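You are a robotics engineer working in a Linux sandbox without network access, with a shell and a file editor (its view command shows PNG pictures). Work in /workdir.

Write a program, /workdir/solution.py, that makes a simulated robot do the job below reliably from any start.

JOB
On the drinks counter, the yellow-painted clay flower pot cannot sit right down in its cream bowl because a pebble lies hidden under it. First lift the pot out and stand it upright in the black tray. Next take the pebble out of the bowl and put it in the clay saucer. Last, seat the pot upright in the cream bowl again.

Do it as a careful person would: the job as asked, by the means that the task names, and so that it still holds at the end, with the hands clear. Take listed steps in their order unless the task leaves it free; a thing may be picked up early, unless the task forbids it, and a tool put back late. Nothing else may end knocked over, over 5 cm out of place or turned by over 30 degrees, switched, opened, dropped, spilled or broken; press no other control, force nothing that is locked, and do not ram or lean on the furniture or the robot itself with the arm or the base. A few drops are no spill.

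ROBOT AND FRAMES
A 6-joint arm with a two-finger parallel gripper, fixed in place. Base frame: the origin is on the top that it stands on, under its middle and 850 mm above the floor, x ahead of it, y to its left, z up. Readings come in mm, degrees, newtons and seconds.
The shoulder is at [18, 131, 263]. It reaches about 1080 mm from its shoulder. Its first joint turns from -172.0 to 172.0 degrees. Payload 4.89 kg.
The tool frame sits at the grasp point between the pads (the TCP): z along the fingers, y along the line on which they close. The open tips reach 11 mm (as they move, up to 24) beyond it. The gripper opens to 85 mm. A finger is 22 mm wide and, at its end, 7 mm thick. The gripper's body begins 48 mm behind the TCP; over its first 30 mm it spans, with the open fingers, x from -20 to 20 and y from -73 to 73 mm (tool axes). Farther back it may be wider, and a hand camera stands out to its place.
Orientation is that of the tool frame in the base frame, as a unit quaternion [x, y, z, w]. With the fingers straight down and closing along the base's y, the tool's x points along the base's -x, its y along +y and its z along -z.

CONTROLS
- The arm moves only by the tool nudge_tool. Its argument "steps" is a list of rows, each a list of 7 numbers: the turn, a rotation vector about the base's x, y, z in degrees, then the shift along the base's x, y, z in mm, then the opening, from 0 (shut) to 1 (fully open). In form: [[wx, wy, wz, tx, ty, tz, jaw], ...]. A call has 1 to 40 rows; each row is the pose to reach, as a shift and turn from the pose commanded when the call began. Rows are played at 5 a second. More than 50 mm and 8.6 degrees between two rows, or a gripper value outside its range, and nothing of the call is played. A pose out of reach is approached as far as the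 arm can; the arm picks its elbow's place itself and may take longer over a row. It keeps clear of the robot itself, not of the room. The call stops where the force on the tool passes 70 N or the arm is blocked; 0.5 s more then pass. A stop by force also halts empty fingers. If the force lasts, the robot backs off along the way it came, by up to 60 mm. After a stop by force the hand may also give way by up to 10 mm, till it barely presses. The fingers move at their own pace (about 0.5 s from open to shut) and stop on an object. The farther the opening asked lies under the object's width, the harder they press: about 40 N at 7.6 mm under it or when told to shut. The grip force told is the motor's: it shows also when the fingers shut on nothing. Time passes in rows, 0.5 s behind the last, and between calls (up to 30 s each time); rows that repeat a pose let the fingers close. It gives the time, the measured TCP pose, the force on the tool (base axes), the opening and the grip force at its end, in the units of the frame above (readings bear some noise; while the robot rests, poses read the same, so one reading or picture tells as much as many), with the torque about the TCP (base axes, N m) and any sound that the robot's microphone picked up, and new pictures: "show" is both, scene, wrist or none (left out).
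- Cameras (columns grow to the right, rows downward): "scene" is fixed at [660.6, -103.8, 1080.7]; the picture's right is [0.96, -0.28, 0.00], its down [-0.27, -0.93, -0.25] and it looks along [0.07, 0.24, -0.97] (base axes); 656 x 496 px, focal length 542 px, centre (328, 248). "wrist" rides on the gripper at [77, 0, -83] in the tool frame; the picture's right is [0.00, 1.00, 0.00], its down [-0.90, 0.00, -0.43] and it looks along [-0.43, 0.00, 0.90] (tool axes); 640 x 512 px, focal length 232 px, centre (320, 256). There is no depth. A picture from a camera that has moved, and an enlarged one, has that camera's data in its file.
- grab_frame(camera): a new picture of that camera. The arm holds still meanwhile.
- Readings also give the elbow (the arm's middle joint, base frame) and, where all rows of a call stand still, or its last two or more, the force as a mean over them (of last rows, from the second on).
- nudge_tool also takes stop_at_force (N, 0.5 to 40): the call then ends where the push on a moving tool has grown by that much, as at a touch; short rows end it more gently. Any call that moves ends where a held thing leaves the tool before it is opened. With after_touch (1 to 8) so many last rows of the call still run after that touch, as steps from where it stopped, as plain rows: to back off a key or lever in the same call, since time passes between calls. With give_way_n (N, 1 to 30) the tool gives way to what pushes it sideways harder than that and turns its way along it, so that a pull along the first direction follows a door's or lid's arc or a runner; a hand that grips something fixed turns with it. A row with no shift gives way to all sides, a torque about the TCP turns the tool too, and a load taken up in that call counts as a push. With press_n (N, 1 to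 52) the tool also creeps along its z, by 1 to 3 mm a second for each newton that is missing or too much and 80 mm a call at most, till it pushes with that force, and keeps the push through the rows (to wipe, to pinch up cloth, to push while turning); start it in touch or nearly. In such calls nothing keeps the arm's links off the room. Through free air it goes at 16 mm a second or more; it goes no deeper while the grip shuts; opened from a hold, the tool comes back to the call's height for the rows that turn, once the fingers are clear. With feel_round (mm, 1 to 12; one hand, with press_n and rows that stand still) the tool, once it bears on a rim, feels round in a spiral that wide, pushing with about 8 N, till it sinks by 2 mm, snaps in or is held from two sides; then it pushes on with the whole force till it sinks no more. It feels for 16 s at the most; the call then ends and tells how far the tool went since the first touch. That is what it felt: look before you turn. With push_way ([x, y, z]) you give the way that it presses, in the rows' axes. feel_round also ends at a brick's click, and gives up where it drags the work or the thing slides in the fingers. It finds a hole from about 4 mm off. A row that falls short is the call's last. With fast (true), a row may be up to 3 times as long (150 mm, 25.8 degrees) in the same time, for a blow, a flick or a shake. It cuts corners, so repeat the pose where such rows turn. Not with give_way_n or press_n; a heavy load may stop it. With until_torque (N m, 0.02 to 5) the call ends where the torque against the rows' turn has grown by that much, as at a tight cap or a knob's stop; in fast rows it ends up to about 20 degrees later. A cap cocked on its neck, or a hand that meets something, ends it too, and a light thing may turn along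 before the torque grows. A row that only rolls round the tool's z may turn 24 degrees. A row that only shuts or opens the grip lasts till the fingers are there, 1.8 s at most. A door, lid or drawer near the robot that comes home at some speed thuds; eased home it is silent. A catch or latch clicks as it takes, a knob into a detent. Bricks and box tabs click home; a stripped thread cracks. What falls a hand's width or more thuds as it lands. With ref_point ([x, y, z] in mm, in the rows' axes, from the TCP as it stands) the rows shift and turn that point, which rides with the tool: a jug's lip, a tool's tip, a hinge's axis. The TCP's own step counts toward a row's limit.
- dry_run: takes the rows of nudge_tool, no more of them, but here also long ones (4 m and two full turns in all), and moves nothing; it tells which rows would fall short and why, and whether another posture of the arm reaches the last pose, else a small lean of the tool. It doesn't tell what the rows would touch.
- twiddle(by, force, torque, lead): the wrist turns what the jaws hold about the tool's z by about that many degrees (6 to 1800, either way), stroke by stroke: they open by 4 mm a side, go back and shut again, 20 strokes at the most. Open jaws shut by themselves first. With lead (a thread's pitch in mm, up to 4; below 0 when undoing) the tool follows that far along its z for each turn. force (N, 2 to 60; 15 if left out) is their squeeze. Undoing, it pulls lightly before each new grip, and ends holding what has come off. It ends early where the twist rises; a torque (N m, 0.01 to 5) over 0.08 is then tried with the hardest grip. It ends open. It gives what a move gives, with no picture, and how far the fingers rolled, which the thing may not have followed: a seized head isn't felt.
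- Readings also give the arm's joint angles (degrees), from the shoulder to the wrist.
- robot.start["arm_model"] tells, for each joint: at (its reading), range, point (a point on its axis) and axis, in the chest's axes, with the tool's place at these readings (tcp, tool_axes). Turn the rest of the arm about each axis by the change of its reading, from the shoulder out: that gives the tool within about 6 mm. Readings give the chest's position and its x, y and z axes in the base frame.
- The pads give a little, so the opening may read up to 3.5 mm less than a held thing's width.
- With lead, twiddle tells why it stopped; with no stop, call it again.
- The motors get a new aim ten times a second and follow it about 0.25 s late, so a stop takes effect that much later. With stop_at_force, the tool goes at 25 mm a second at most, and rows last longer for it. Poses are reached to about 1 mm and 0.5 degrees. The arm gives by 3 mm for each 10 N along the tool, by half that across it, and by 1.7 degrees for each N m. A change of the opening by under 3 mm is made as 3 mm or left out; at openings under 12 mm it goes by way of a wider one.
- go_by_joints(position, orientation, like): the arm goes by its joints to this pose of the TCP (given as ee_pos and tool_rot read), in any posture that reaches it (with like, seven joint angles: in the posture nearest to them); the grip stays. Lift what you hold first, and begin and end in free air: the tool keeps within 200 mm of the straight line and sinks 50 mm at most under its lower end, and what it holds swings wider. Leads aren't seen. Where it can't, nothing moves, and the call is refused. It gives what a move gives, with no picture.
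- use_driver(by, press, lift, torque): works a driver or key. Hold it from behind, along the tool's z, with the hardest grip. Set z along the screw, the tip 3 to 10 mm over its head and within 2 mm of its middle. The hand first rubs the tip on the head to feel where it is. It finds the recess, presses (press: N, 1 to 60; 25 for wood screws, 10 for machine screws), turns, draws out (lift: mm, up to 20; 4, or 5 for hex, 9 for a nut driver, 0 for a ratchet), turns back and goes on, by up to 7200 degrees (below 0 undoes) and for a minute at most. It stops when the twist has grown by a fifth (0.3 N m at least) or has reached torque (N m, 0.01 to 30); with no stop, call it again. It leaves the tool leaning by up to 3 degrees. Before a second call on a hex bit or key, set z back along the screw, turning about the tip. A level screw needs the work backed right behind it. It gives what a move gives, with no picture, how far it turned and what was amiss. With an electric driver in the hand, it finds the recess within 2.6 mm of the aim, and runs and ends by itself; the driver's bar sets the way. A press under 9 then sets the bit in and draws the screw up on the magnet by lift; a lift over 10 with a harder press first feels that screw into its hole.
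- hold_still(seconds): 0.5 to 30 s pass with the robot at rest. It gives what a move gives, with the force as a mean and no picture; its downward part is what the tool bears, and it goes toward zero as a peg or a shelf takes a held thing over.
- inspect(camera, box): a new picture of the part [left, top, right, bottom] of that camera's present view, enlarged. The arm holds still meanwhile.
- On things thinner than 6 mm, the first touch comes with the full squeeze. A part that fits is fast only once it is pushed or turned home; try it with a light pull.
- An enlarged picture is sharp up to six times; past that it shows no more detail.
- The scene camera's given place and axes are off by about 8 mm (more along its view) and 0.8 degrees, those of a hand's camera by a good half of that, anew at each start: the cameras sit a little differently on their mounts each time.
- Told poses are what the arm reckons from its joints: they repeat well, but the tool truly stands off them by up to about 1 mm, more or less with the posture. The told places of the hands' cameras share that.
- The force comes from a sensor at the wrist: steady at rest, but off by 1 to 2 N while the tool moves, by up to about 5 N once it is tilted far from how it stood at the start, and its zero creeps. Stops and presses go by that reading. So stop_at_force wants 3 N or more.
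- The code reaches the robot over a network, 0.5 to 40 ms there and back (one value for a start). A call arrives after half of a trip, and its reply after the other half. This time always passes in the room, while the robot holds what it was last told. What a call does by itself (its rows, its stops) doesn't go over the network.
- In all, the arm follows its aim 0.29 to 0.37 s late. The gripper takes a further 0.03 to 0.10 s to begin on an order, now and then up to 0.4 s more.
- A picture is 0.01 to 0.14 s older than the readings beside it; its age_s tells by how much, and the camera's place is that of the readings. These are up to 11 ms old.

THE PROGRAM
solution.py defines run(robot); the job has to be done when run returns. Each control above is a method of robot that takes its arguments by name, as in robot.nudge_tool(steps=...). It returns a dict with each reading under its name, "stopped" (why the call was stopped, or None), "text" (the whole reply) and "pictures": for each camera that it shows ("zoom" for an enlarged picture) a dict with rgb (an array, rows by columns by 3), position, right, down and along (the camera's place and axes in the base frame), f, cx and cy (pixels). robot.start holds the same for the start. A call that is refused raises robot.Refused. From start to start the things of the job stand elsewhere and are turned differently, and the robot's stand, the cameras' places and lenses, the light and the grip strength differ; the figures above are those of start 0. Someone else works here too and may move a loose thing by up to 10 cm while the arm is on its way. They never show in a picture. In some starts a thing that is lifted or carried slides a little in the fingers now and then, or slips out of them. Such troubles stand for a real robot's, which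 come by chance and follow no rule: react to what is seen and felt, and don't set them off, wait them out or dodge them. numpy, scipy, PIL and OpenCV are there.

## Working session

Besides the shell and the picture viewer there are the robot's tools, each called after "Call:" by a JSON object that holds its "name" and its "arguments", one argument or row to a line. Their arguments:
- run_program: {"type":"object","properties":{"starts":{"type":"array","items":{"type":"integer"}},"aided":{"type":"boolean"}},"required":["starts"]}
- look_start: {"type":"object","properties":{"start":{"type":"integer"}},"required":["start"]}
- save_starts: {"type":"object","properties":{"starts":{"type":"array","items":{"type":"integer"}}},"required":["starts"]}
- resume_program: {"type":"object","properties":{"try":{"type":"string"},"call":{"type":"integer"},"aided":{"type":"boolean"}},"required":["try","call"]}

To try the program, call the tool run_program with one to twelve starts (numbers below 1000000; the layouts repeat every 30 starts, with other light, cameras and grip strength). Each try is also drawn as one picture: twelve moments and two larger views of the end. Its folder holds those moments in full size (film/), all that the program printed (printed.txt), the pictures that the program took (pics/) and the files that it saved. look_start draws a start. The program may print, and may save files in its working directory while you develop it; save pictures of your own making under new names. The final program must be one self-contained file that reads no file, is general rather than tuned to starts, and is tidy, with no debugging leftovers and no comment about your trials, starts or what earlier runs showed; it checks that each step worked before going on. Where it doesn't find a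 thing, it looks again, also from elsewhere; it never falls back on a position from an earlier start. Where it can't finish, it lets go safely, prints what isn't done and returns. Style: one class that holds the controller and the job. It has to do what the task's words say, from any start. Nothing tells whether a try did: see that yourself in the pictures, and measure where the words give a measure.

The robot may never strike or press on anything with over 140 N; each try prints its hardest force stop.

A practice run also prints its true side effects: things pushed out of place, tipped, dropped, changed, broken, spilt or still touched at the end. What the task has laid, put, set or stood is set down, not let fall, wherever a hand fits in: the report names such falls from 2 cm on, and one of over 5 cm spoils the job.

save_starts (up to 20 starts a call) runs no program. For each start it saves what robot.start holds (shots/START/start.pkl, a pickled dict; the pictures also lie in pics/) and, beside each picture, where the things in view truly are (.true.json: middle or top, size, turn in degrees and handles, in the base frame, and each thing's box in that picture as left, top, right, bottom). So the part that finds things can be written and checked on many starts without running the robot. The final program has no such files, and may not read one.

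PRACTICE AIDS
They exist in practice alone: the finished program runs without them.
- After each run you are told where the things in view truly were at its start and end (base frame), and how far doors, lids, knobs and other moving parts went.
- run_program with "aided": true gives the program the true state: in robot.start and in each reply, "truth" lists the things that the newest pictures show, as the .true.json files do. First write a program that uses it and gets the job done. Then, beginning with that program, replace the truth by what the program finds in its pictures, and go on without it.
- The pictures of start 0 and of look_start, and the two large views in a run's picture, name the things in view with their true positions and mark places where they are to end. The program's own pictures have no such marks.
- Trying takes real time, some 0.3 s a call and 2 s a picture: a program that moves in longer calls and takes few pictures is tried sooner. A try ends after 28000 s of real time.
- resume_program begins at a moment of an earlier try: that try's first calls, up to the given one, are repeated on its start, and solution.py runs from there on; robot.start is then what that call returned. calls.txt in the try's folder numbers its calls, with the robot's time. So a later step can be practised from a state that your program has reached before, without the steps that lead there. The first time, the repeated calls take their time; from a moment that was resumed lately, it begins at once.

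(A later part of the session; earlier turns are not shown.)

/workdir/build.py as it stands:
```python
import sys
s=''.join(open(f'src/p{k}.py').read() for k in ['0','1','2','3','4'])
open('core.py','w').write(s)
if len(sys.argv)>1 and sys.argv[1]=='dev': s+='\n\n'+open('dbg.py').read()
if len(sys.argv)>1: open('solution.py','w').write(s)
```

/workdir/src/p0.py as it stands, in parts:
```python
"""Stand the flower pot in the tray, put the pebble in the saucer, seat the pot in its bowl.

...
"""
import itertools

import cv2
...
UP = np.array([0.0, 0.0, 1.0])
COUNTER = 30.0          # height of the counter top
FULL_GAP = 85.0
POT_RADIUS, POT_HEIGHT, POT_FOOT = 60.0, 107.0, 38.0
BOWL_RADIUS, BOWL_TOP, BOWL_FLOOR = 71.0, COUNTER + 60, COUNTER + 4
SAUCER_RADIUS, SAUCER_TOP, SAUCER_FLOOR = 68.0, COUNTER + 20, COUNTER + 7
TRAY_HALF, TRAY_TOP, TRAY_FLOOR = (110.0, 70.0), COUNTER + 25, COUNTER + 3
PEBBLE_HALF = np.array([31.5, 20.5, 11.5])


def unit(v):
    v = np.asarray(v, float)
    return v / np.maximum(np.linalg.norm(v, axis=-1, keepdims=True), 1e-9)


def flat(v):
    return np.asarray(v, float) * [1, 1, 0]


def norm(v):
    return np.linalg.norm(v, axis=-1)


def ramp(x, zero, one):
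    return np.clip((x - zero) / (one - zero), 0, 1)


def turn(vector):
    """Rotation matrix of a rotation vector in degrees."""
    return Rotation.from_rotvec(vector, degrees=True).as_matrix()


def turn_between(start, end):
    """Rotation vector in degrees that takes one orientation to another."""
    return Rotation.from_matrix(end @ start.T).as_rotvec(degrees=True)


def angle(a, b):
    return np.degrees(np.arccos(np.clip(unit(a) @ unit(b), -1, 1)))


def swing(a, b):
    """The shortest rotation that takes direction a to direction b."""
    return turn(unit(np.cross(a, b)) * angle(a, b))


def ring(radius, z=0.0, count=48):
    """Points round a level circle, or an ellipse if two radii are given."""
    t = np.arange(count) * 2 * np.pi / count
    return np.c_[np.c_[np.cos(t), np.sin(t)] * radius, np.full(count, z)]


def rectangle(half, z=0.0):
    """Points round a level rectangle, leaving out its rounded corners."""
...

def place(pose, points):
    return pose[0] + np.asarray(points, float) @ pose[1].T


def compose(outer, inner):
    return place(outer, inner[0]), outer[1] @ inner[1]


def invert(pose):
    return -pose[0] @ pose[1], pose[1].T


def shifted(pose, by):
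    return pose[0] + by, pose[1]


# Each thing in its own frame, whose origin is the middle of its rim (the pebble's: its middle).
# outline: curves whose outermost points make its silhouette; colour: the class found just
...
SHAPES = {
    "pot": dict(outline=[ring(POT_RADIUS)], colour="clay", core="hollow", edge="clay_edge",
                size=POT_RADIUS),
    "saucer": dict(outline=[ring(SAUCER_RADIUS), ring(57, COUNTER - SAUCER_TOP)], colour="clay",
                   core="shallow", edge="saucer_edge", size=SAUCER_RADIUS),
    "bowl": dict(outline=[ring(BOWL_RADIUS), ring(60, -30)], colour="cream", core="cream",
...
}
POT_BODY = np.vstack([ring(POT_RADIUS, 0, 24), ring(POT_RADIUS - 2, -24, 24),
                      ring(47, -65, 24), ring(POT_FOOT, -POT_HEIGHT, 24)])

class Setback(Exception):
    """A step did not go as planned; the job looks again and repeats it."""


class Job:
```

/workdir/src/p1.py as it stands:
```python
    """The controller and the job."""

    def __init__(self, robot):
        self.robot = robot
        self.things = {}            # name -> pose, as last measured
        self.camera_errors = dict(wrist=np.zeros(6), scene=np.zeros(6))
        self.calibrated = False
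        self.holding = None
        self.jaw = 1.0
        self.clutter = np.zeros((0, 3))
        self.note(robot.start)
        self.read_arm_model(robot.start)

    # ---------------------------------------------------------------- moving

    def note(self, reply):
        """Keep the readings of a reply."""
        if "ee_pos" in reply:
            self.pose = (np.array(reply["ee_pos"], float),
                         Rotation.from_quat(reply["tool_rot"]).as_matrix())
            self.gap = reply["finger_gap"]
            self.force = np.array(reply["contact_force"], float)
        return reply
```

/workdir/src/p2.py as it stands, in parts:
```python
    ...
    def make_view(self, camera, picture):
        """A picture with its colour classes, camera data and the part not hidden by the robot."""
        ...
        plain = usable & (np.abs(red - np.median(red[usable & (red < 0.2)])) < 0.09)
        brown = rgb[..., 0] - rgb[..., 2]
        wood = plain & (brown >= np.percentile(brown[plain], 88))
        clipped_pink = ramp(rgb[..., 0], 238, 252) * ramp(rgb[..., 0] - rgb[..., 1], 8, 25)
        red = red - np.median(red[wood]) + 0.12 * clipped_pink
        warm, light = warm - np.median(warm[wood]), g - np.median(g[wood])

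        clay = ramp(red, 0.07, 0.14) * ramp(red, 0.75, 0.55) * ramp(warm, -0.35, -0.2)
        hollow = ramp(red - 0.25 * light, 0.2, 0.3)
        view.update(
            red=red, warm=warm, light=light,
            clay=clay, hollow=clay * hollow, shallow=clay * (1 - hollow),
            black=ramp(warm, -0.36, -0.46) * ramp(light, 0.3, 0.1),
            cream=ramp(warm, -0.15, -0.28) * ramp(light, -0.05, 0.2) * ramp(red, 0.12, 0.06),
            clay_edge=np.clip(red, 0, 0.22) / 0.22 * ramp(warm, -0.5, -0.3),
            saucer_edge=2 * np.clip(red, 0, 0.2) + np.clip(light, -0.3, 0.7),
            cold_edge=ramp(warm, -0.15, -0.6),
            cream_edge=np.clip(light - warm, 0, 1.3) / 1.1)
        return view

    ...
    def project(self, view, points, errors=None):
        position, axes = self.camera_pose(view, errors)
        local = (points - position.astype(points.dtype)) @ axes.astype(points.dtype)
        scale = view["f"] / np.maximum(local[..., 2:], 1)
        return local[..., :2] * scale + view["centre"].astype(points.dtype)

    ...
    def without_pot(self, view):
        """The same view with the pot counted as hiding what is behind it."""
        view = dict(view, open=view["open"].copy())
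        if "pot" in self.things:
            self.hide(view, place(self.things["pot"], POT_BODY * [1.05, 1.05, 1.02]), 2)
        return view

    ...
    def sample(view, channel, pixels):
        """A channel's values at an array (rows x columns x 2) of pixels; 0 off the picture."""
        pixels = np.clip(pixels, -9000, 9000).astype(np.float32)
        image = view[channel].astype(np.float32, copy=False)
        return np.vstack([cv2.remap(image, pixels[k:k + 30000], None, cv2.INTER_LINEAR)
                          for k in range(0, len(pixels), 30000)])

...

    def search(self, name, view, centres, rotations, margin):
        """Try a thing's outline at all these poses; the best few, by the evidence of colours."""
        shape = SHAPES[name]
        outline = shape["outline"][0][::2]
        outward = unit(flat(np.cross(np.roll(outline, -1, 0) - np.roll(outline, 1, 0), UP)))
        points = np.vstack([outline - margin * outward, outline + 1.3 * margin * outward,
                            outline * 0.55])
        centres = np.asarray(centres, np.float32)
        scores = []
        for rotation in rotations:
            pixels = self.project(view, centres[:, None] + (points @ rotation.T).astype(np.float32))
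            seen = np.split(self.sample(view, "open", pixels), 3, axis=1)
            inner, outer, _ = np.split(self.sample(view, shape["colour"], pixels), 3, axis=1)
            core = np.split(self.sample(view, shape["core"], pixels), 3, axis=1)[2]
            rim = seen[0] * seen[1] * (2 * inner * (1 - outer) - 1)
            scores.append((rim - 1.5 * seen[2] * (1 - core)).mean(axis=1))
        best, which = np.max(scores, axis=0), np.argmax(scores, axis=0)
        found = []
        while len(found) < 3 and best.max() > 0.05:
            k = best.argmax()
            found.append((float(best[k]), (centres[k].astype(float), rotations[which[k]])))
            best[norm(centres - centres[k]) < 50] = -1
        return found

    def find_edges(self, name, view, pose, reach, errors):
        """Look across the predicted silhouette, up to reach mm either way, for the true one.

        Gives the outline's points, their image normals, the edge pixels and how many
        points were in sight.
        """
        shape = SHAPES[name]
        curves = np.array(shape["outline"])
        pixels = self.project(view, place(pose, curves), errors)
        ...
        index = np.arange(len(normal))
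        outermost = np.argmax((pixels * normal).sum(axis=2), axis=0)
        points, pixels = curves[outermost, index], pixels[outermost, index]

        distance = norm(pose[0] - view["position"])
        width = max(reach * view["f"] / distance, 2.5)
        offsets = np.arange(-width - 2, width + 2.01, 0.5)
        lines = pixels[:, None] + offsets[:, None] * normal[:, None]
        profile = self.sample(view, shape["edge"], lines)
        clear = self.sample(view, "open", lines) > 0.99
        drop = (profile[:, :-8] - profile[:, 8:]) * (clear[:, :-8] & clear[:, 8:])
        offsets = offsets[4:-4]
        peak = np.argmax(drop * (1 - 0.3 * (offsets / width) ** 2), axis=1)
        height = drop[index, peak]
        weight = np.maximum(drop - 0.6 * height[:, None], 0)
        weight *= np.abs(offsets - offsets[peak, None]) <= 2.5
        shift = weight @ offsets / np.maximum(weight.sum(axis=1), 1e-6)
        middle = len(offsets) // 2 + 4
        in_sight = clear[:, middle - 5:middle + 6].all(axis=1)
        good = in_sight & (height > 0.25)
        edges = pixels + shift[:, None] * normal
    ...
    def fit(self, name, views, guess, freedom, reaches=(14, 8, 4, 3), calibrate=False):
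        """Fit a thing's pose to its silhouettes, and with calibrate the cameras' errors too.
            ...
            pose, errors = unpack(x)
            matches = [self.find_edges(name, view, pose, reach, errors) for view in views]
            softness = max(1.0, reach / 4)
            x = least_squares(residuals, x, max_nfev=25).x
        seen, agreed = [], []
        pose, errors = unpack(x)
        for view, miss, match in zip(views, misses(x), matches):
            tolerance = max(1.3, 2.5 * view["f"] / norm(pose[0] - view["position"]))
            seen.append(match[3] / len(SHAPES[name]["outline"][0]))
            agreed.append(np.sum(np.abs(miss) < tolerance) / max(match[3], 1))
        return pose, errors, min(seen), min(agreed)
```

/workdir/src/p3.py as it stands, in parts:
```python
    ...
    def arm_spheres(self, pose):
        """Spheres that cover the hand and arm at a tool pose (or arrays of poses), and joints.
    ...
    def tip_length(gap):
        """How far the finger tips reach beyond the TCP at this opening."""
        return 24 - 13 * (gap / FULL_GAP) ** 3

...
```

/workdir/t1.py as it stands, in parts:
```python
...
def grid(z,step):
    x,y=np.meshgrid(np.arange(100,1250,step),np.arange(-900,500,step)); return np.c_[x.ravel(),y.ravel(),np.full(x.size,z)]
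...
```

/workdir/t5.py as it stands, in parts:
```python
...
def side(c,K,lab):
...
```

View /workdir/my/a.jpg

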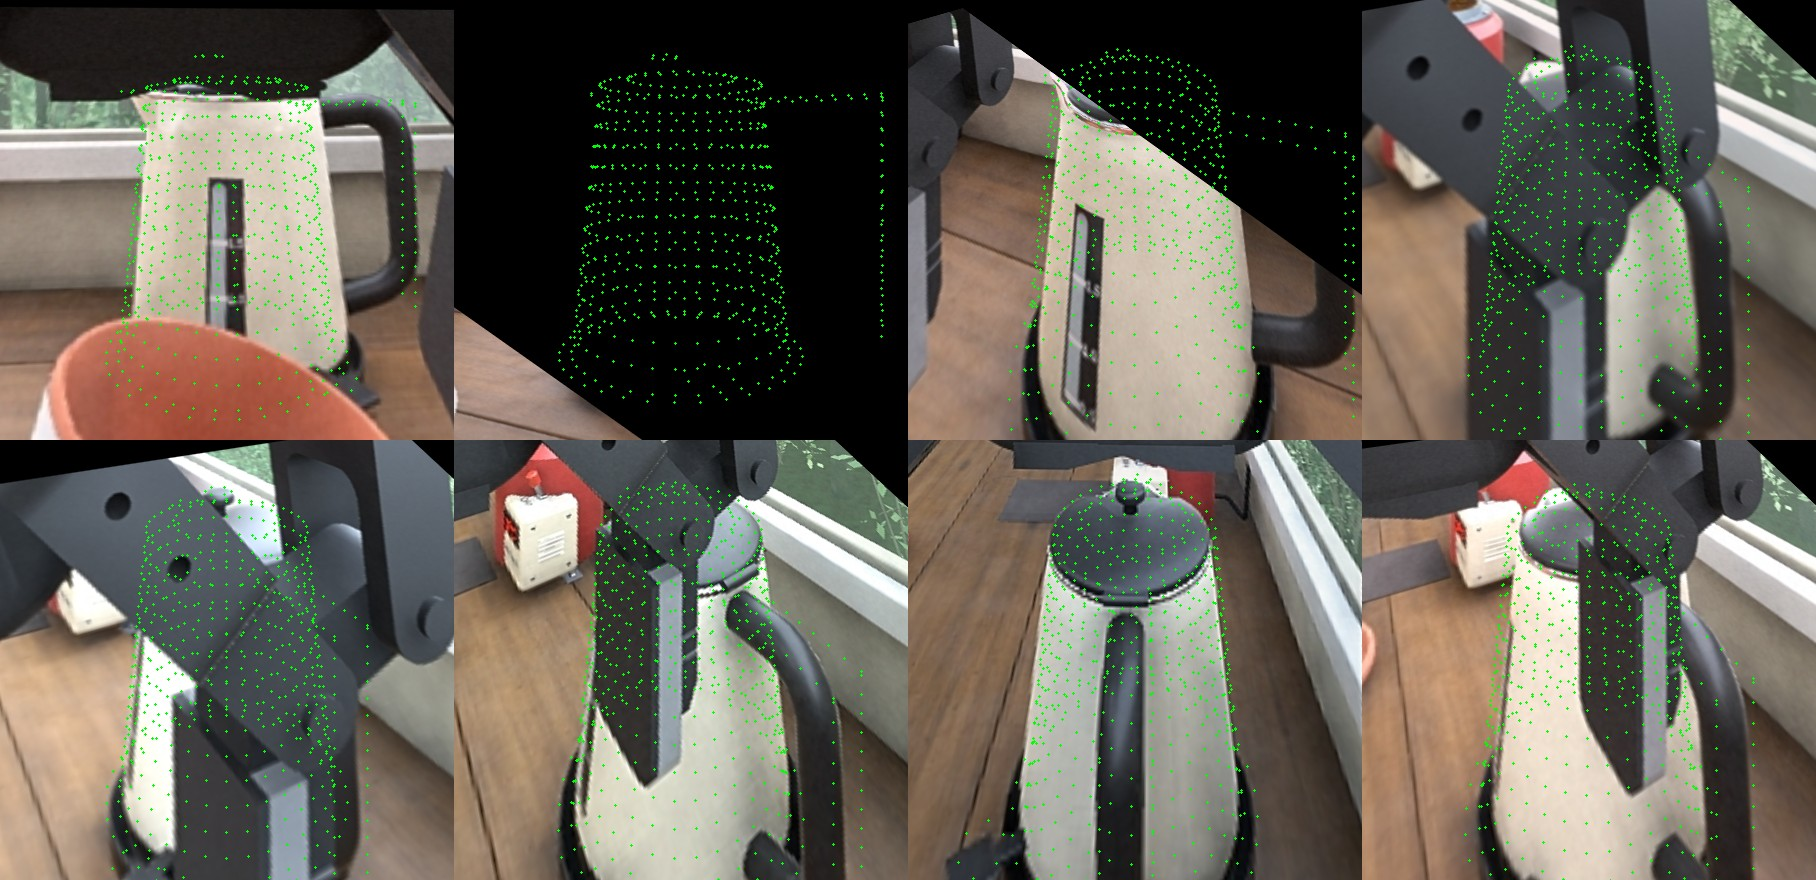

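```bash
cd /workdir; python3 - <<'E'
s=open('src/p0.py').read()
i=s.index("# Each thing in its own frame"); j=s.index("class Setback")
s=s[:i]+'''def rim_patches(outline, margin, colour, core):
    """A thing seen from above: its colour just inside the outline, and not just outside."""
    outward = unit(flat(np.cross(np.roll(outline, -1, 0) - np.roll(outline, 1, 0), UP)))[::2]
    outline = outline[::2]
    return [Patch(colour, 1, outline - margin * outward, 0.5, 4),
            Patch(colour, 0, outline + 1.3 * margin * outward, 0.5, 4),
            Patch(core, 1, 0.55 * outline, 0.1, 12)]


def cone(lower, upper, rings, count=24):
    """Points on a cone's wall between two (radius, height) pairs."""
    return np.vstack([ring(r, z, count) for r, z in np.linspace(lower, upper, rings)])


# Points of a thing that should (wanted 1) or should not (0) show a colour class. With
# facing, only the points of a round wall count whose cosine to the camera is in that range.
Patch = collections.namedtuple("Patch", "colour wanted points weight strictness facing",
                               defaults=[None])

# Things in their own frames. The origin is the middle of the rim; for the pebble it is
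# its middle, and for the kettle the middle of its foot.
KETTLE_HANDLE = np.array([(-128, 0, z) for z in range(70, 190, 20)]
                         + [(x, 0, z) for x in (-110, -90) for z in (58, 195)], float)
PATCHES = {
    "pot": rim_patches(ring(POT_RADIUS), 8, "clay", "hollow"),
    "saucer": rim_patches(ring(SAUCER_RADIUS), 10, "clay", "shallow"),
    "bowl": rim_patches(ring(BOWL_RADIUS), 8, "cream", "cream"),
    "tray": rim_patches(rectangle(TRAY_HALF), 10, "black", "black"),
    "pebble": [Patch("stone", 1, ring(0.7 * PEBBLE_HALF[:2], 3, 16), 0.5, 3),
               Patch("stone", 0, ring(PEBBLE_HALF[:2] + 9, 0, 20), 0.5, 3),
               Patch("turquoise", 1, ring(4, 11, 5), 0.4, 1)],
    "kettle": [Patch("cream", 1, cone((73, 40), (58, 190), 4), 1.0, 2.5, (0.0, 1.0)),
               Patch("cream", 0, cone((84, 60), (69, 180), 3), 1.5, 2.5, (-0.2, 0.2)),
               Patch("cold", 1, np.vstack([ring(48, 212, 12), ring(25, 218, 4)]), 0.3, 3),
               Patch("black", 1, KETTLE_HANDLE, 0.15, 2)],
}
# The curves whose outermost points make a thing's silhouette, and the channel that drops there.
OUTLINES = {
    "pot": ("clay_edge", [ring(POT_RADIUS)]),
    "saucer": ("saucer_edge", [ring(SAUCER_RADIUS), ring(58, COUNTER - SAUCER_TOP)]),
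    "bowl": ("cream_edge", [ring(BOWL_RADIUS), ring(60, -30)]),
    "tray": ("cold_edge", [rectangle(TRAY_HALF), rectangle((104, 64), COUNTER - TRAY_TOP)]),
    "pebble": ("stone_edge", [ring(PEBBLE_HALF[:2])]),
}
# Points on each thing's surface, for keeping the arm clear of it.
BODIES = {
    "pot": np.vstack([cone((POT_RADIUS - 1, -24), (POT_RADIUS, 0), 2),
                      cone((POT_FOOT, -POT_HEIGHT), (51, -45), 3)]),
    "saucer": ring(SAUCER_RADIUS, 3),
    "bowl": cone((60, -30), (BOWL_RADIUS + 1, 1), 2, 36),
    "tray": rectangle(TRAY_HALF),
    "pebble": np.vstack([ring(PEBBLE_HALF[:2], 0, 12), ring(10, -PEBBLE_HALF[2], 4)]),
    "kettle": np.vstack([cone((79, 20), (60, 212), 14, 36), ring(40, 222, 16), ring(18, 238, 8),
                         ring(89, 22), ring(16, 45, 6) + [-56, 96, 0], [(78, 0, 212)],
                         *(KETTLE_HANDLE + offset for offset in ring(14, 8, 6))]),
}
HEIGHTS = {"saucer": SAUCER_TOP, "bowl": BOWL_TOP, "tray": TRAY_TOP,
           "pebble": BOWL_FLOOR + PEBBLE_HALF[2], "kettle": COUNTER}


'''+s[j:]
s=s.replace("import itertools\n","import collections\nimport itertools\n")
s=s.replace('''def place(pose''','''def grid(centre, half, step):
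    """A level square of points."""
    s = np.arange(-(half // step), half // step + 1) * step
    return centre + np.array([(x, y, 0) for x in s for y in s], float)


def place(pose''')
open('src/p0.py','w').write(s)

s=open('src/p2.py').read()
i=s.index("    def search("); j=s.index("    def find_edges")
s=s[:i]+'''    def search(self, name, views, centres, rotations):
        """Try a thing at all these poses and give the best few, with their evidence.

        What is seen and has the right colour counts for a pose, the wrong colour against it.
        """
        centres = np.asarray(centres, np.float32)
        scores = np.zeros((len(rotations), len(centres)))
        for view, (k, rotation), patch in itertools.product(views, enumerate(rotations),
                                                            PATCHES[name]):
            points = centres[:, None] + (patch.points @ rotation.T).astype(np.float32)
            pixels = self.project(view, points)
            counted = self.sample(view, "open", pixels)
            if patch.facing:
                normals = unit(flat(patch.points)) @ rotation.T
                cosine = unit(view["position"] - centres) @ normals.T
                counted *= (cosine > patch.facing[0]) & (cosine < patch.facing[1])
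            wrong = np.abs(self.sample(view, patch.colour, pixels) - patch.wanted)
            scores[k] += patch.weight * (counted * (1 - patch.strictness * wrong)).mean(axis=1)
        best, which = scores.max(axis=0), scores.argmax(axis=0)
        found = []
        while len(found) < 3 and best.max() > 0.08:
            k = best.argmax()
            found.append((float(best[k]), (centres[k].astype(float), rotations[which[k]])))
            best[norm(centres - centres[k]) < 40] = 0
        return found

'''+s[j:]
s=s.replace('''        shape = SHAPES[name]
        curves = np.array(shape["outline"])
''','''        channel, curves = OUTLINES[name][0], np.array(OUTLINES[name][1])
''').replace('shape["edge"]','channel').replace('len(SHAPES[name]["outline"][0])','len(OUTLINES[name][1][0])')
s=s.replace('''        offsets = offsets[4:-4]
''','''        if name == "pebble":        # lighter than its shadow, darker than the bowl
            drop = np.abs(drop)
        offsets = offsets[4:-4]
''')
s=s.replace("POT_BODY",'BODIES["pot"]')
s=s.replace('''            black=ramp(warm, -0.36, -0.46) * ramp(light, 0.3, 0.1),
''','''            cold=cold, black=cold * ramp(light, 0.3, 0.1),
            stone=ramp(warm, -0.22, -0.32) * ramp(light, -0.35, -0.2) * ramp(light, 0.5, 0.35),
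            turquoise=cv2.dilate(ramp(warm, -0.8, -1.0) * ramp(red, -0.05, -0.15)
                                 * ramp(light, -0.3, -0.1), np.ones((9, 9))),
            stone_edge=2.5 * light,
''').replace('''        hollow = ramp(red''','''        cold = ramp(warm, -0.36, -0.46)
        hollow = ramp(red''')
s+='''
    def look(self, *cameras):
        """New views from these cameras."""
        return [self.make_view(camera, self.note(self.robot.grab_frame(camera=camera))
                               ["pictures"][camera]) for camera in cameras]

    def measure(self, name, view, anywhere=False):
        """Find a thing in a view, near its last place or anywhere, and keep its pose."""
        if name != "pot":
            view = self.without_pot(view)
        if anywhere or name not in self.things:
            centres = grid(flat(self.shoulder) + [600, -150, 0], 750, 8)
            distance = norm(flat(centres - self.shoulder))
            centres = centres[(distance > 170) & (distance < 1200) & (centres[:, 0] > 100)]
        else:
            centres = grid(flat(self.things[name][0]), 140, 4 if name == "pebble" else 7)
        if name == "pot":
            leaning = [turn(lean) for lean in ring(20, 0, 6)] if view["camera"] == "wrist" else []
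            centres = np.vstack([centres + UP * (COUNTER + z) for z in (110, 130)])
            rotations, freedom = [np.eye(3)] + leaning, [15, 15, 10, 12, 12, 0]
        else:
            turns = range(0, 180, 10) if name in ("tray", "pebble") else [0]
            centres = centres + UP * HEIGHTS[name]
            rotations = [turn(UP * a) for a in turns]
            freedom = [10, 10, 0.5, 0, 0, 10 * (len(turns) > 1)]
        reaches = (5, 3, 2) if name == "pebble" else (14, 8, 4, 3)
        for evidence, guess in self.search(name, [view], centres, rotations):
            pose, _, seen, agreed = self.fit(name, [view], guess, freedom, reaches)
            if evidence > 0.45 * seen and seen > 0.3 and agreed > (0.5 if name == "pebble" else 0.75):
                self.things[name] = pose
                return True
        return False

    def measure_kettle(self, views):
        """The kettle stands beside the arm's way, so its place is needed too."""
        centres = grid(flat(self.shoulder) + [600, -300, COUNTER], 600, 14)
        found = self.search("kettle", views, centres, [turn(UP * a) for a in (-45, 0, 45)])
        if found:
            found = self.search("kettle", views, grid(found[0][1][0], 20, 3),
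                                [turn(UP * a) for a in range(0, 360, 15)])
            self.things["kettle"] = found[0][1]

    def measure_held_pot(self, view):
        """How the pot now sits in the fingers; it may have slid or swung in them."""
        for swung in (0, 12, -12, 25, -25):
            guess = compose(self.pose, compose((np.zeros(3), turn([0, swung, 0])), self.in_hand))
            pose, _, seen, agreed = self.fit("pot", [view], guess, [8, 8, 8, 10, 10, 0])
            if seen > 0.4 and agreed > 0.8:
                self.things["pot"], self.in_hand = pose, compose(invert(self.pose), pose)
                return
        raise Setback("the pot is not seen in the fingers")
'''
open('src/p2.py','w').write(s)

s=open('src/p1.py').read()
s=s.replace("        self.clutter = np.zeros((0, 3))\n","        self.in_hand = None         # pose of the held thing in the tool frame\n")
s=s.replace('''            self.force = np.array(reply["contact_force"], float)
''','''            self.force = np.array(reply["contact_force"], float)
            if self.holding:
                self.things[self.holding] = compose(self.pose, self.in_hand)
''')
s+='''
    def path(self, start, end, step):
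        """Poses along a straight line, turning the way that the last joint's range allows."""
        change = self.arm_spheres(end)[2] - self.arm_spheres(start)[2]
        yaw = UP * (change[0] - change[5])
        rest = turn_between(start[1], turn(-yaw) @ end[1])
        degrees = max(norm(yaw + rest), norm(turn_between(start[1], end[1])))
        span = max(norm(end[0] - start[0]) / step, degrees / min(7.0, step / 4), 1e-3)
        share = np.linspace(0, 1, int(np.ceil(span)) + 1)[1:, None]
        if span > 2 and step > 10:      # ease in and out
            speed = np.r_[0.4, np.ones(int(np.ceil(span))), 0.6, 0.25]
            share = (np.cumsum(speed) / speed.sum())[:, None]
        return (start[0] + share * (end[0] - start[0]),
                turn(share * yaw) @ turn(share * rest) @ start[1])

    def move(self, target, step=42.0, touch=None):
        """Go straight to a pose at step mm a row. With touch (N), tells whether it met something."""
        positions, rotations = self.path(self.pose, target, step)
        options = dict(stop_at_force=touch) if touch else {}
        for k in range(0, len(positions), 40):
            rows = np.c_[turn_between(self.pose[1], rotations[k:k + 40]),
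                         positions[k:k + 40] - self.pose[0]]
            reply = self.note(self.robot.nudge_tool(
                steps=[[*row, self.jaw] for row in rows.tolist()], **options))
            self.check_hold()
            if reply["stopped"]:
                if touch and "force" in reply["stopped"]:
                    return True
                raise Setback(reply["stopped"])
        return False

    def set_gap(self, gap):
        self.jaw = float(np.clip(gap / FULL_GAP, 0, 1))
        self.note(self.robot.nudge_tool(steps=[[0, 0, 0, 0, 0, 0, self.jaw]] * 2))

    def check_hold(self):
        if self.holding and self.gap < EMPTY_GAP[self.holding]:
            name, self.holding = self.holding, None
            raise Setback(f"the {name} slipped out of the fingers")

    def travel(self, target):
        """Go to a pose by the shortest of a few routes that keeps the arm and its load clear."""
        start, step = self.pose, 24.0 if self.holding else 42.0
        routes = [[target]]
        sideways = unit(np.cross(UP, target[0] - start[0]))
        for rise in (0, 40, 90, 150, 220):
            top = max(start[0][2], target[0][2]) + rise
            first, last = (shifted(pose, UP * (top - pose[0][2])) for pose in (start, target))
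            positions, rotations = self.path(first, last, 10.0)
            middle = positions[len(positions) // 2], rotations[len(positions) // 2]
            routes += [[first, last, target]]
            routes += [[first, shifted(middle, aside * sideways), last, target] for aside in (-80, 80)]

        def cost(route):
            legs = list(zip([start] + route, route))
            poses = [np.concatenate(part) for part in zip(*(self.path(a, b, 10.0) for a, b in legs))]
            return (self.strain(poses, tips=True, room=25).max()
                    + 0.02 * sum(norm(b[0] - a[0]) for a, b in legs))

        for pose in min(routes, key=cost):
            if norm(pose[0] - self.pose[0]) > 1 or norm(turn_between(self.pose[1], pose[1])) > 0.5:
                self.move(pose, step)
'''
open('src/p1.py','w').write(s)
s=open('src/p0.py').read()
s=s.replace("PEBBLE_HALF = np.array([31.5, 20.5, 11.5])\n","PEBBLE_HALF = np.array([31.5, 20.5, 11.5])\nEMPTY_GAP = {\"pot\": 2.0, \"pebble\": 19.0}      # fingers closer than this have lost the thing\n")
open('src/p0.py','w').write(s)

s=open('src/p3.py').read()
s+='''
    def strain(self, poses, room=40.0, tips=False):
        """A cost for tool poses: it grows as the arm nears things or a joint nears its end.

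        With tips, the finger tips and what they hold have to keep clear as well.
        """
        centres, radii, joints = self.arm_spheres(poses)
        if tips:
            half = self.gap / 2 + 7
            points = [(0, half, 12), (0, -half, 12)]
            if self.holding:
                points = np.vstack([points, place(self.in_hand, BODIES[self.holding][::2])])
            points = poses[0][:, None] + np.array(points, float) @ poses[1].transpose(0, 2, 1)
            centres = np.concatenate([centres, points], axis=1)
            radii = np.r_[radii, 14, 14, np.full(points.shape[1] - 2, -10)]
        clear = centres[..., 2] - COUNTER
        others = [place(pose, BODIES[name]) for name, pose in self.things.items()
                  if name != self.holding]
        if others:
            clear = np.minimum(clear, cKDTree(np.vstack(others)).query(centres)[0])
        clear = np.sort(clear - radii, axis=-1)[..., :3]
        slack = np.minimum(joints - self.ranges[:, 0], self.ranges[:, 1] - joints)
        tight = np.maximum([10, 6, 14, 10, 10, 8] - slack, 0)
        return (0.015 * (np.maximum(room - clear, 0) ** 2).sum(axis=-1)
                + 5 * np.maximum(8 - clear, 0).sum(axis=-1)
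                + (0.4 * tight ** 2 + 100 * np.maximum(5 - slack, 0)).sum(axis=-1))

    def best_pose(self, positions, rotations, preference, room=40.0):
        """The index of the least strained of these tool poses."""
        return int(np.argmin(self.strain((positions, rotations), room) + preference))

    def hand_turns(self, point, yaw, lean, roll=0.0):
        """Tool orientations at a point; arrays of degrees give an array of them.

        At zero the fingers point down and the camera is on the robot's side. yaw turns
        the hand about the vertical, lean tips it toward its camera (below zero: away from
        it), roll turns it about its own axis.
        """
        out = point - self.shoulder
        heading = np.degrees(np.arctan2(out[1], out[0]))
        angles = np.stack(np.broadcast_arrays(heading + yaw, 180 - lean, roll), axis=-1)
        return Rotation.from_euler("ZYZ", angles, degrees=True).as_matrix()

    def viewpoint(self, point, distance, yaw=0.0, lean=0.0):
        """A tool pose from which the wrist camera sees a point, near this yaw and lean."""
        yaws, leans, extra = np.array(list(itertools.product(
            range(-150, 151, 15), range(-40, 41, 10), (0, 40, 90)))).T
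        rotations = self.hand_turns(point, yaws, leans)
        seen_at = CAMERA_PLACE + (distance + extra[:, None]) * CAMERA_AXIS
        positions = point - np.einsum("nij,nj->ni", rotations, seen_at)
        cost = self.strain((positions, rotations), tips=True)
        k = np.argmin(cost + 0.1 * np.abs(yaws - yaw) + 0.2 * np.abs(leans - lean) + 0.1 * extra)
        return positions[k], rotations[k]
'''
open('src/p3.py','w').write(s)
s=open('src/p0.py').read()
s=s.replace("FULL_GAP = 85.0\n","FULL_GAP = 85.0\nCAMERA_PLACE = np.array([77.0, 0.0, -83.0])     # wrist camera, tool frame\nCAMERA_AXIS = np.array([-0.3, 0.0, 0.954])      # a line of sight that passes the fingers\n")
open('src/p0.py','w').write(s)
E
cat > src/p4.py <<'E'

    # ---------------------------------------------------------------- looking for things

    def find(self, name):
        """Look for a thing all over the counter, from other places if it is not in sight."""
        if self.measure(name, *self.look("scene"), anywhere=True):
            return
        anchor = next((self.things[k][0] for k in (name, "bowl", "pot", "saucer", "tray")
                       if k in self.things), self.shoulder + [600, 0, 0])
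        out = unit(flat(anchor - self.shoulder))
        for distance, aside in ((None, 0), (450, 200), (800, 0), (400, 0)):
            point = flat(anchor) if distance is None else (
                flat(self.shoulder) + distance * out + aside * np.cross(UP, out))
            self.travel(self.viewpoint(point + UP * COUNTER, 420))
            if any(self.measure(name, view, anywhere=True) for view in self.look("wrist", "scene")):
                return
        raise Setback(f"the {name} is not to be seen")

    def examine(self, name, distance, yaw=0.0, lean=0.0):
        """Bring the wrist camera over a thing and measure it there; gives the view."""
        if name not in self.things:
            self.find(name)
        for _ in range(4):
            expected = self.things[name][0]
            self.travel(self.viewpoint(expected, distance, yaw, lean))
            view, = self.look("wrist")
            if not self.measure(name, view):
                self.find(name)
            elif norm(self.things[name][0] - expected) < 45:
                return view
        raise Setback(f"the {name} cannot be measured")

    def survey(self):
        """Find the things, and the cameras' mounting errors from three views of the pot."""
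        scene, = self.look("scene")
        for name in ("pot", "saucer", "tray"):
            self.measure(name, scene, anywhere=True)
        self.measure_kettle([scene])
        views = [self.examine("pot", 240, yaw, lean) for yaw, lean in ((-80, 0), (80, -20), (0, 10))]
        views += self.look("scene")
        wrist_errors = self.fit_pot(views[:3], calibrate=True)["wrist"]
        self.camera_errors["wrist"] = wrist_errors
        if self.measure("saucer", scene, anywhere=True):
            pass
        self.calibrated = True
        self.measure_kettle(views + [scene])

    def fit_pot(self, views, calibrate=False):
        """The pot's place and lean from several views, which all have to agree."""
        centre = self.things["pot"][0]
        guesses = [self.things["pot"], (centre, np.eye(3))]
        guesses += [(centre, turn(lean)) for lean in ring(20, 0, 4)]
        for guess in guesses:
            pose, errors, seen, agreed = self.fit("pot", views, guess, [15, 15, 10, 15, 15, 0],
                                                  (20, 12, 6, 4, 3), calibrate)
            if seen > 0.4 and agreed > 0.85 and norm(errors["wrist"][:3]) < 14:
                self.things["pot"] = pose
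                return errors
        raise Setback("the views of the pot do not agree")

    # ---------------------------------------------------------------- the pot

    def pot_foot(self):
        return place(self.things["pot"], -UP * POT_HEIGHT)

    def pot_lean(self):
        return angle(self.things["pot"][1][:, 2], UP)

    def pot_rests_in(self, name):
        """Look whether the pot stands upright, right down in the tray or the bowl."""
        views = [self.examine("pot", 220, yaw, lean) for yaw, lean in ((-60, 0), (0, 10))]
        self.fit_pot(views)
        if not any(self.measure(name, view) for view in views):
            return False
        foot = place(invert(self.things[name]), self.pot_foot())
        height = self.pot_foot()[2]
        if name == "tray":
            inside = np.all(np.abs(foot[:2]) < np.array(TRAY_HALF) - POT_FOOT)
            return inside and self.pot_lean() < 5 and height < TRAY_FLOOR + 7
        return norm(foot[:2]) < 8 and self.pot_lean() < 5 and height < POT_SEAT + 6

    def rim_grips(self):
        """Tool poses that pinch the pot's rim, all round it and with the camera either side."""
        centre, axis = self.things["pot"][0], self.things["pot"][1][:, 2]
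        outward = np.tile(ring(1, 0, 36) @ swing(UP, axis).T, (2, 1))
        z = -unit(axis + np.tan(np.radians(WALL_FLARE)) * outward)
        y = unit(np.cross(np.cross(z, outward), z)) * np.repeat([[1], [-1]], 36, axis=0)
        return (centre + WALL_RADIUS * outward + GRIP_DEPTH * z,
                np.stack([np.cross(y, z), y, z], axis=-1))

    def pick_pot(self):
        positions, rotations = self.rim_grips()
        centre = self.things["pot"][0]
        left = np.cross(UP, unit(flat(centre - self.shoulder)))
        preference = (0.05 * norm(turn_between(self.hand_turns(centre, 0, 0), rotations))
                      - 0.03 * (positions - centre) @ left)
        k = self.best_pose(positions, rotations, preference)
        self.set_gap(46)
        for back in (45, 45, 45, 0):
            grip = positions[k], rotations[k]
            if back:
                self.travel(shifted(grip, -back * grip[1][:, 2]))
            elif self.move(grip, 5, touch=6):
                raise Setback("the fingers met the pot's rim")
            before = self.things["pot"]
            pose, _, seen, agreed = self.fit("pot", self.look("wrist"), before, [4, 4, 3, 3, 3, 0])
            if seen < 0.4 or agreed < 0.8 or norm(pose[0] - before[0]) > 12:
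                raise Setback("the pot is not where it was")
            self.things["pot"] = pose
            positions, rotations = self.rim_grips()
            if back and norm(pose[0] - before[0]) < 4:
                if self.move((positions[k], rotations[k]), 5, touch=6):
                    raise Setback("the fingers met the pot's rim")
                break
        self.set_gap(0)
        if not EMPTY_GAP["pot"] < self.gap < 16:
            self.set_gap(46)
            raise Setback("the fingers missed the pot's rim")
        self.holding, self.in_hand = "pot", compose(invert(self.pose), self.things["pot"])
        self.move(shifted(self.pose, UP * 20), 8)
        self.measure_held_pot(*self.look("wrist"))

    def hand_for_pot(self, foot, yaws=(0,)):
        """The tool pose that holds the pot upright with the middle of its foot at a point."""
        rotation = self.things["pot"][1]
        rotation = swing(rotation[:, 2], UP) @ rotation
        poses = [compose((foot + UP * POT_HEIGHT, turn(UP * yaw) @ rotation), invert(self.in_hand))
                 for yaw in yaws]
        positions, rotations = (np.array(part) for part in zip(*poses))
        return poses[self.best_pose(positions, rotations, 0.1 * np.abs(yaws))]

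    def measure_with_pot(self, name):
        """Measure the held pot and, past it, the tray or bowl; tells how far that has moved."""
        before = self.things[name][0]
        view, = self.look("wrist")
        self.measure_held_pot(view)
        if not self.measure(name, view) and not self.measure(name, *self.look("scene")):
            raise Setback(f"the {name} is not to be seen under the pot")
        return norm(self.things[name][0] - before)

    def put_pot(self, name):
        floor, top = (TRAY_FLOOR, TRAY_TOP) if name == "tray" else (POT_SEAT, BOWL_TOP)
        foot = self.pot_foot()
        in_bowl = "bowl" not in self.things or norm(flat(foot - self.things["bowl"][0])) < 120
        clear = (BOWL_TOP if in_bowl else TRAY_TOP) + 14
        self.move(self.hand_for_pot(flat(foot) + UP * max(clear, foot[2])), 14)
        for _ in range(4):
            spot = flat(self.things[name][0])
            self.travel(self.hand_for_pot(spot + UP * (top + 14), np.arange(-90, 91, 15)))
            if self.measure_with_pot(name) < 10:
                break
        spot = flat(self.things[name][0])
        self.move(self.hand_for_pot(spot + UP * (top + 14)), 8)
        if self.move(self.hand_for_pot(spot + UP * (floor + 10)), 5, touch=5):
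            raise Setback(f"the pot met the {name}'s wall")
        self.measure_with_pot(name)
        spot = flat(self.things[name][0])
        self.move(self.hand_for_pot(spot + UP * (floor + 8)), 4)
        self.set_down(self.hand_for_pot(spot + UP * floor))
        self.release(36, 60)

    # ---------------------------------------------------------------- setting down

    def set_down(self, target, tolerance=7.0):
        """Lower the held thing until it touches, which has to be about at the target."""
        for _ in range(3):
            height = self.pose[0][2]
            touched = self.move(shifted(target, -UP * 12), 1.5, touch=3.5)
            if touched and self.pose[0][2] < target[0][2] + tolerance:
                return
            if not touched or height - self.pose[0][2] < 1:
                break
        raise Setback(f"the {self.holding} did not touch down where it should")

    def release(self, gap, back):
        """Open the fingers and draw them out along their length."""
        self.holding = None
        self.set_gap(gap)
        self.move(shifted(self.pose, -back * self.pose[1][:, 2]), 15)

    # ---------------------------------------------------------------- the pebble

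    def pebble_in_saucer(self):
        """Look whether the pebble lies in the saucer."""
        if "pebble" not in self.things:
            self.examine("bowl", 200, 90, -10)
            self.things["pebble"] = shifted(self.things["bowl"], UP * (HEIGHTS["pebble"] - BOWL_TOP))
        view = self.examine("pebble", 190, 90, -10)
        self.measure("bowl", view)
        if norm(flat(self.things["pebble"][0] - self.things["saucer"][0])) > 180:
            return False
        return (self.measure("saucer", view)
                and norm(flat(self.things["pebble"][0] - self.things["saucer"][0])) < 35)

    def pebble_grip(self):
        """The tool pose that takes the pebble across its width."""
        centre, axes = self.things["pebble"]
        half_turn, lean, tip = np.array(list(itertools.product(
            (0, 180), range(-25, 26, 5), range(-20, 21, 5)))).T
        rotations = axes @ Rotation.from_euler(
            "ZYX", np.c_[half_turn, 180 - lean, tip], degrees=True).as_matrix()
        positions = centre - rotations[:, :, 2] * (self.tip_length(45) - 8.5)
        toward_saucer = self.hand_turns(self.things["saucer"][0], 140, -30)
        preference = (0.02 * (lean + 5) ** 2 + 0.06 * tip ** 2
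                      + 0.02 * norm(turn_between(toward_saucer, rotations)))
        k = self.best_pose(positions, rotations, preference, room=15)
        return positions[k], rotations[k]

    def pick_pebble(self):
        self.set_gap(54)
        for _ in range(3):
            before = self.things["pebble"][0]
            self.travel(shifted(self.pebble_grip(), UP * 65))
            if not self.measure("pebble", *self.look("wrist")):
                raise Setback("the pebble is not where it was")
            if norm(self.things["pebble"][0] - before) < 8:
                break
        grip = self.pebble_grip()
        self.move(shifted(grip, UP * 55), 10)
        self.move(shifted(grip, UP * 10), 5, touch=5)
        self.move(grip, 1.5, touch=3.5)
        if self.pose[0][2] > grip[0][2] + 5:
            raise Setback("the fingers did not get down beside the pebble")
        self.set_gap(PEBBLE_SQUEEZE)
        if not 22 < self.gap < 52:
            self.set_gap(54)
            raise Setback("the fingers missed the pebble")
        self.holding, self.in_hand = "pebble", compose(invert(self.pose), self.things["pebble"])
        self.move(shifted(self.pose, UP * 72), 12)

    def hand_for_pebble(self):
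        """The tool pose that lays the pebble in the saucer.

        The saucer may be at the limit of reach, so the hand leans outward with its camera
        on top, and may put the pebble a little short of the middle.
        """
        centre = flat(self.things["saucer"][0])
        yaw, lean, roll, short = np.array(list(itertools.product(
            range(100, 200, 5), range(-56, -19, 3), (-12, 0, 12), range(0, 25, 4)))).T
        rotations = self.hand_turns(centre, yaw, lean, roll)
        held = rotations @ self.in_hand[1]
        half_height = norm(held[:, 2] * PEBBLE_HALF)
        inward = unit(flat(self.shoulder - centre) + 300 * np.cross(UP, unit(centre)))
        positions = (centre + short[:, None] * inward + UP * (SAUCER_FLOOR + half_height[:, None])
                     - rotations @ self.in_hand[0])
        preference = 0.035 * short ** 2 + 0.5 * half_height + 0.2 * np.abs(roll) + 0.02 * np.abs(yaw - 130)
        k = self.best_pose(positions, rotations, preference)
        return positions[k], rotations[k]

    def put_pebble(self):
        if not self.measure("saucer", *self.look("scene")):
            pass
        for _ in range(4):
            before = self.things["saucer"][0]
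            self.travel(shifted(self.hand_for_pebble(), UP * 60))
            if not any(self.measure("saucer", view) for view in self.look("wrist", "scene")):
                raise Setback("the saucer is not to be seen")
            if norm(self.things["saucer"][0] - before) < 8:
                break
        target = self.hand_for_pebble()
        self.move(shifted(target, UP * 40), 12)
        self.move(shifted(target, UP * 10), 5, touch=5)
        self.set_down(target, 12)
        self.holding = None
        self.set_gap(56)
        self.move(shifted(self.pose, UP * 60 - 20 * flat(self.pose[1][:, 2])), 15)

    # ---------------------------------------------------------------- the job

    def back_off(self):
        """After a setback: an empty hand opens and rises, to look afresh."""
        if not self.holding:
            self.set_gap(max(self.gap, 40))
            if self.pose[0][2] < 220:
                self.move(shifted(self.pose, -30 * self.pose[1][:, 2] + UP * 40), 15)

    def achieve(self, done, pick, put):
        """Pick and put until a look shows the step done."""
        for _ in range(4):
            try:
                if not self.calibrated:
                    self.survey()
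                if not self.holding:
                    if done():
                        return True
                    pick()
                put()
            except Setback as setback:
                print("Setback:", setback)
                self.back_off()
        return False

    def run(self):
        steps = [
            ("stand the pot in the tray",
             lambda: self.pot_rests_in("tray"), self.pick_pot, lambda: self.put_pot("tray")),
            ("put the pebble in the saucer",
             self.pebble_in_saucer, self.pick_pebble, self.put_pebble),
            ("seat the pot in the bowl",
             lambda: self.pot_rests_in("bowl"), self.pick_pot, lambda: self.put_pot("bowl")),
        ]
        for k, (_, *step) in enumerate(steps):
            if not self.achieve(*step):
                print("Not done:", "; ".join(text for text, *_ in steps[k:]))
                return
        print("Done: the pebble lies in the saucer and the pot sits upright in the bowl.")


def run(robot):
    Job(robot).run()
E
python3 - <<'E'
s=open('/workdir/src/p0.py').read()
s=s.replace("EMPTY_GAP =","WALL_RADIUS, WALL_FLARE, GRIP_DEPTH = 56.5, 3.0, 12.0   # where and how the pot's wall is pinched\nPOT_SEAT = BOWL_FLOOR + 4       # height of the seated pot's foot\nPEBBLE_SQUEEZE = 12.0           # opening asked to hold the pebble\nEMPTY_GAP =")
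open('/workdir/src/p0.py','w').write(s)
E
cat > dbg.py <<'E'
import pickle as _pk, traceback as _tb, time as _tm
class _Proxy:
    def __init__(s, robot):
        s.r=robot; s.start=robot.start; s.Refused=robot.Refused; s.n=0; s.log=open('log.txt','w'); s.rec=open('rec.pkl','wb'); s.T={}
        s.keep(robot.start); s.job=None
    def P(s,*a): print(*a,file=s.log,flush=True)
    def keep(s,r):
        for t in r.get('truth',[]) or []: s.T[t['name'].split()[-1]]=t
    def __getattr__(s,name):
        def f(**k):
            r=getattr(s.r,name)(**k); s.n+=1; s.keep(r)
            who='>'.join(x.name for x in _tb.extract_stack() if x.name not in ('f','g','run','<module>','_run_code','_run_module_as_main','achieve','<lambda>','note','<genexpr>'))
            J=s.job
            _pk.dump(dict(n=s.n,name=name,who=who,args=k,reply={a:b for a,b in r.items() if a not in('pictures','text')},things=dict(J.things),errors=dict(J.camera_errors),holding=J.holding,in_hand=J.in_hand,T=dict(s.T)),s.rec); s.rec.flush()
            if name!='grab_frame':
                extra=[l for l in r['text'].split('\n') if l.split(':')[0] not in ('clock','ee_pos','tool_rot','contact_force','moment','finger_gap','gripper_force','joint angles','elbow','chest position','chest axes',"joints allow a turn about the tool's z of")]
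                s.P(s.n,who,r.get('clock'),r.get('ee_pos'),'F',r.get('contact_force'),'gap',r.get('finger_gap'),r.get('gripper_force'),'q',[round(r['joint angles'][i]) for i in (3,6)] if 'joint angles' in r else '',[e[:90] for e in extra] or '')
            return r
        return f
def run(robot):
    np.set_printoptions(precision=1,suppress=True,linewidth=200)
    p=_Proxy(robot); J=Job(p); p.job=J
    def err(name):
        if name not in J.things: return ''
        pos,R=J.things[name]; t=p.T.get({'kettle':'base'}.get(name,name)); c=place(J.things[name],[0,0,-53.5]) if name=='pot' else pos
        o=f'{c}'
        if name=='pot': o+=f' lean {angle(R[:,2],UP):.1f}'
        if name in('tray','pebble','kettle'): o+=f' yaw {np.degrees(np.arctan2(R[1,0],R[0,0])):.0f}'
        if t: o+=f" ERR {(c-t['centre'])[:3 if name in ('pot','pebble') else 2]} tilt {t['tilt']} yaw {t['yaw']}"
        return o
    def wrap(fn,name=None):
        old=getattr(J,fn)
        def g(*a,**k):
            J._last=[]
            r=old(*a,**k); n=name or a[0]
            cam=[x['camera'][0] for x in a if isinstance(x,dict)]
            p.P(f'   [{p.n}]',fn,n,*cam,r if isinstance(r,bool) else '',err(n),*J._last[-4:], J.in_hand[0] if fn=='measure_held_pot' else '', (r['wrist'] if fn=='fit_pot' and k else '')); return r
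        setattr(J,fn,g)
    oldfit=J.fit; olds=J.search; J._last=[]
    def g(*a,**k):
        r=oldfit(*a,**k); J._last.append(f's{r[2]:.2f}a{r[3]:.2f}'); return r
    J.fit=g
    def g(*a,**k):
        r=olds(*a,**k); J._last.append('ev'+','.join(f'{x[0]:.2f}' for x in r)); return r
    J.search=g
    wrap('measure'); wrap('measure_held_pot','pot'); wrap('fit_pot','pot'); wrap('measure_kettle','kettle')
    import builtins
    globals()['print']=lambda *a,**k: (builtins.print(*a,**k), None if 'file' in k else p.P('!!',*a))
    Job.run.__globals__['print']=globals()['print']
    J.run()
E
python3 build.py dev; python3 -c "import core"
```

```text
(no output)
```

Call:
{"name": "run_program", "arguments": {
  "starts": [10],
  "aided": true
}}

```text
start 10: the program ran to its end; ended at 141 s after 83 calls; force stops 0; side effects: bench pebble is still touched; picture: runs/007_start10/film.png
truly, at the start (base frame, mm): painted flower pot middle [723.0, 79.0, 107.0], turned -89.0 degrees; soil block tray middle [392.0, 20.0, 43.0], turned 157.0 degrees; large clay saucer middle [951.0, 121.0, 41.0], turned 80.0 degrees; snack bowl middle [742.0, 80.0, 61.0], turned -90.0 degrees; kettle lid middle [855.0, -211.0, 245.0], turned to -0.0 degrees (shut 0.0, open 82.0); kettle middle [827.0, -210.0, 144.0], turned -180.0 degrees
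truly, at the end (base frame, mm): painted flower pot middle [414.0, 33.0, 87.0], turned -84.0 degrees; soil block tray middle [392.0, 20.0, 43.0], turned 157.0 degrees; painted pebble middle [968.0, 135.0, 108.0], turned -66.0 degrees; large clay saucer middle [951.0, 121.0, 41.0], turned 80.0 degrees; snack bowl middle [743.0, 80.0, 61.0], turned -90.0 degrees; kettle switch middle [803.0, -113.0, 68.0], turned to 0.0 degrees (shut 0.0, open 14.0); kettle middle [827.0, -210.0, 144.0], turned -180.0 degrees; kettle base middle [858.0, -210.0, 42.0], turned 180.0 degrees; kettle lid middle [855.0, -211.0, 245.0], turned to -0.0 degrees (shut 0.0, open 82.0)
truly, parts that move: kettle lid turns from 0 (shut) to 82 (open) degrees: -0 at the start, -0 to -0 on the way, -0 at the end; kettle switch turns from 0 (shut) to 14 (open) degrees: 0 at the start, 0 to 0 on the way, 0 at the end; drink mats drawer slides from 0 (shut) to 330 (open) mm: 0 at the start, 0 to 0 on the way, 0 at the end
Setback: the fingers did not get down beside the pebble
Setback: the fingers did not get down beside the pebble
Setback: the saucer is not to be seen
Setback: the saucer is not to be seen
Not done: put the pebble in the saucer; seat the pot in the bowl
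```

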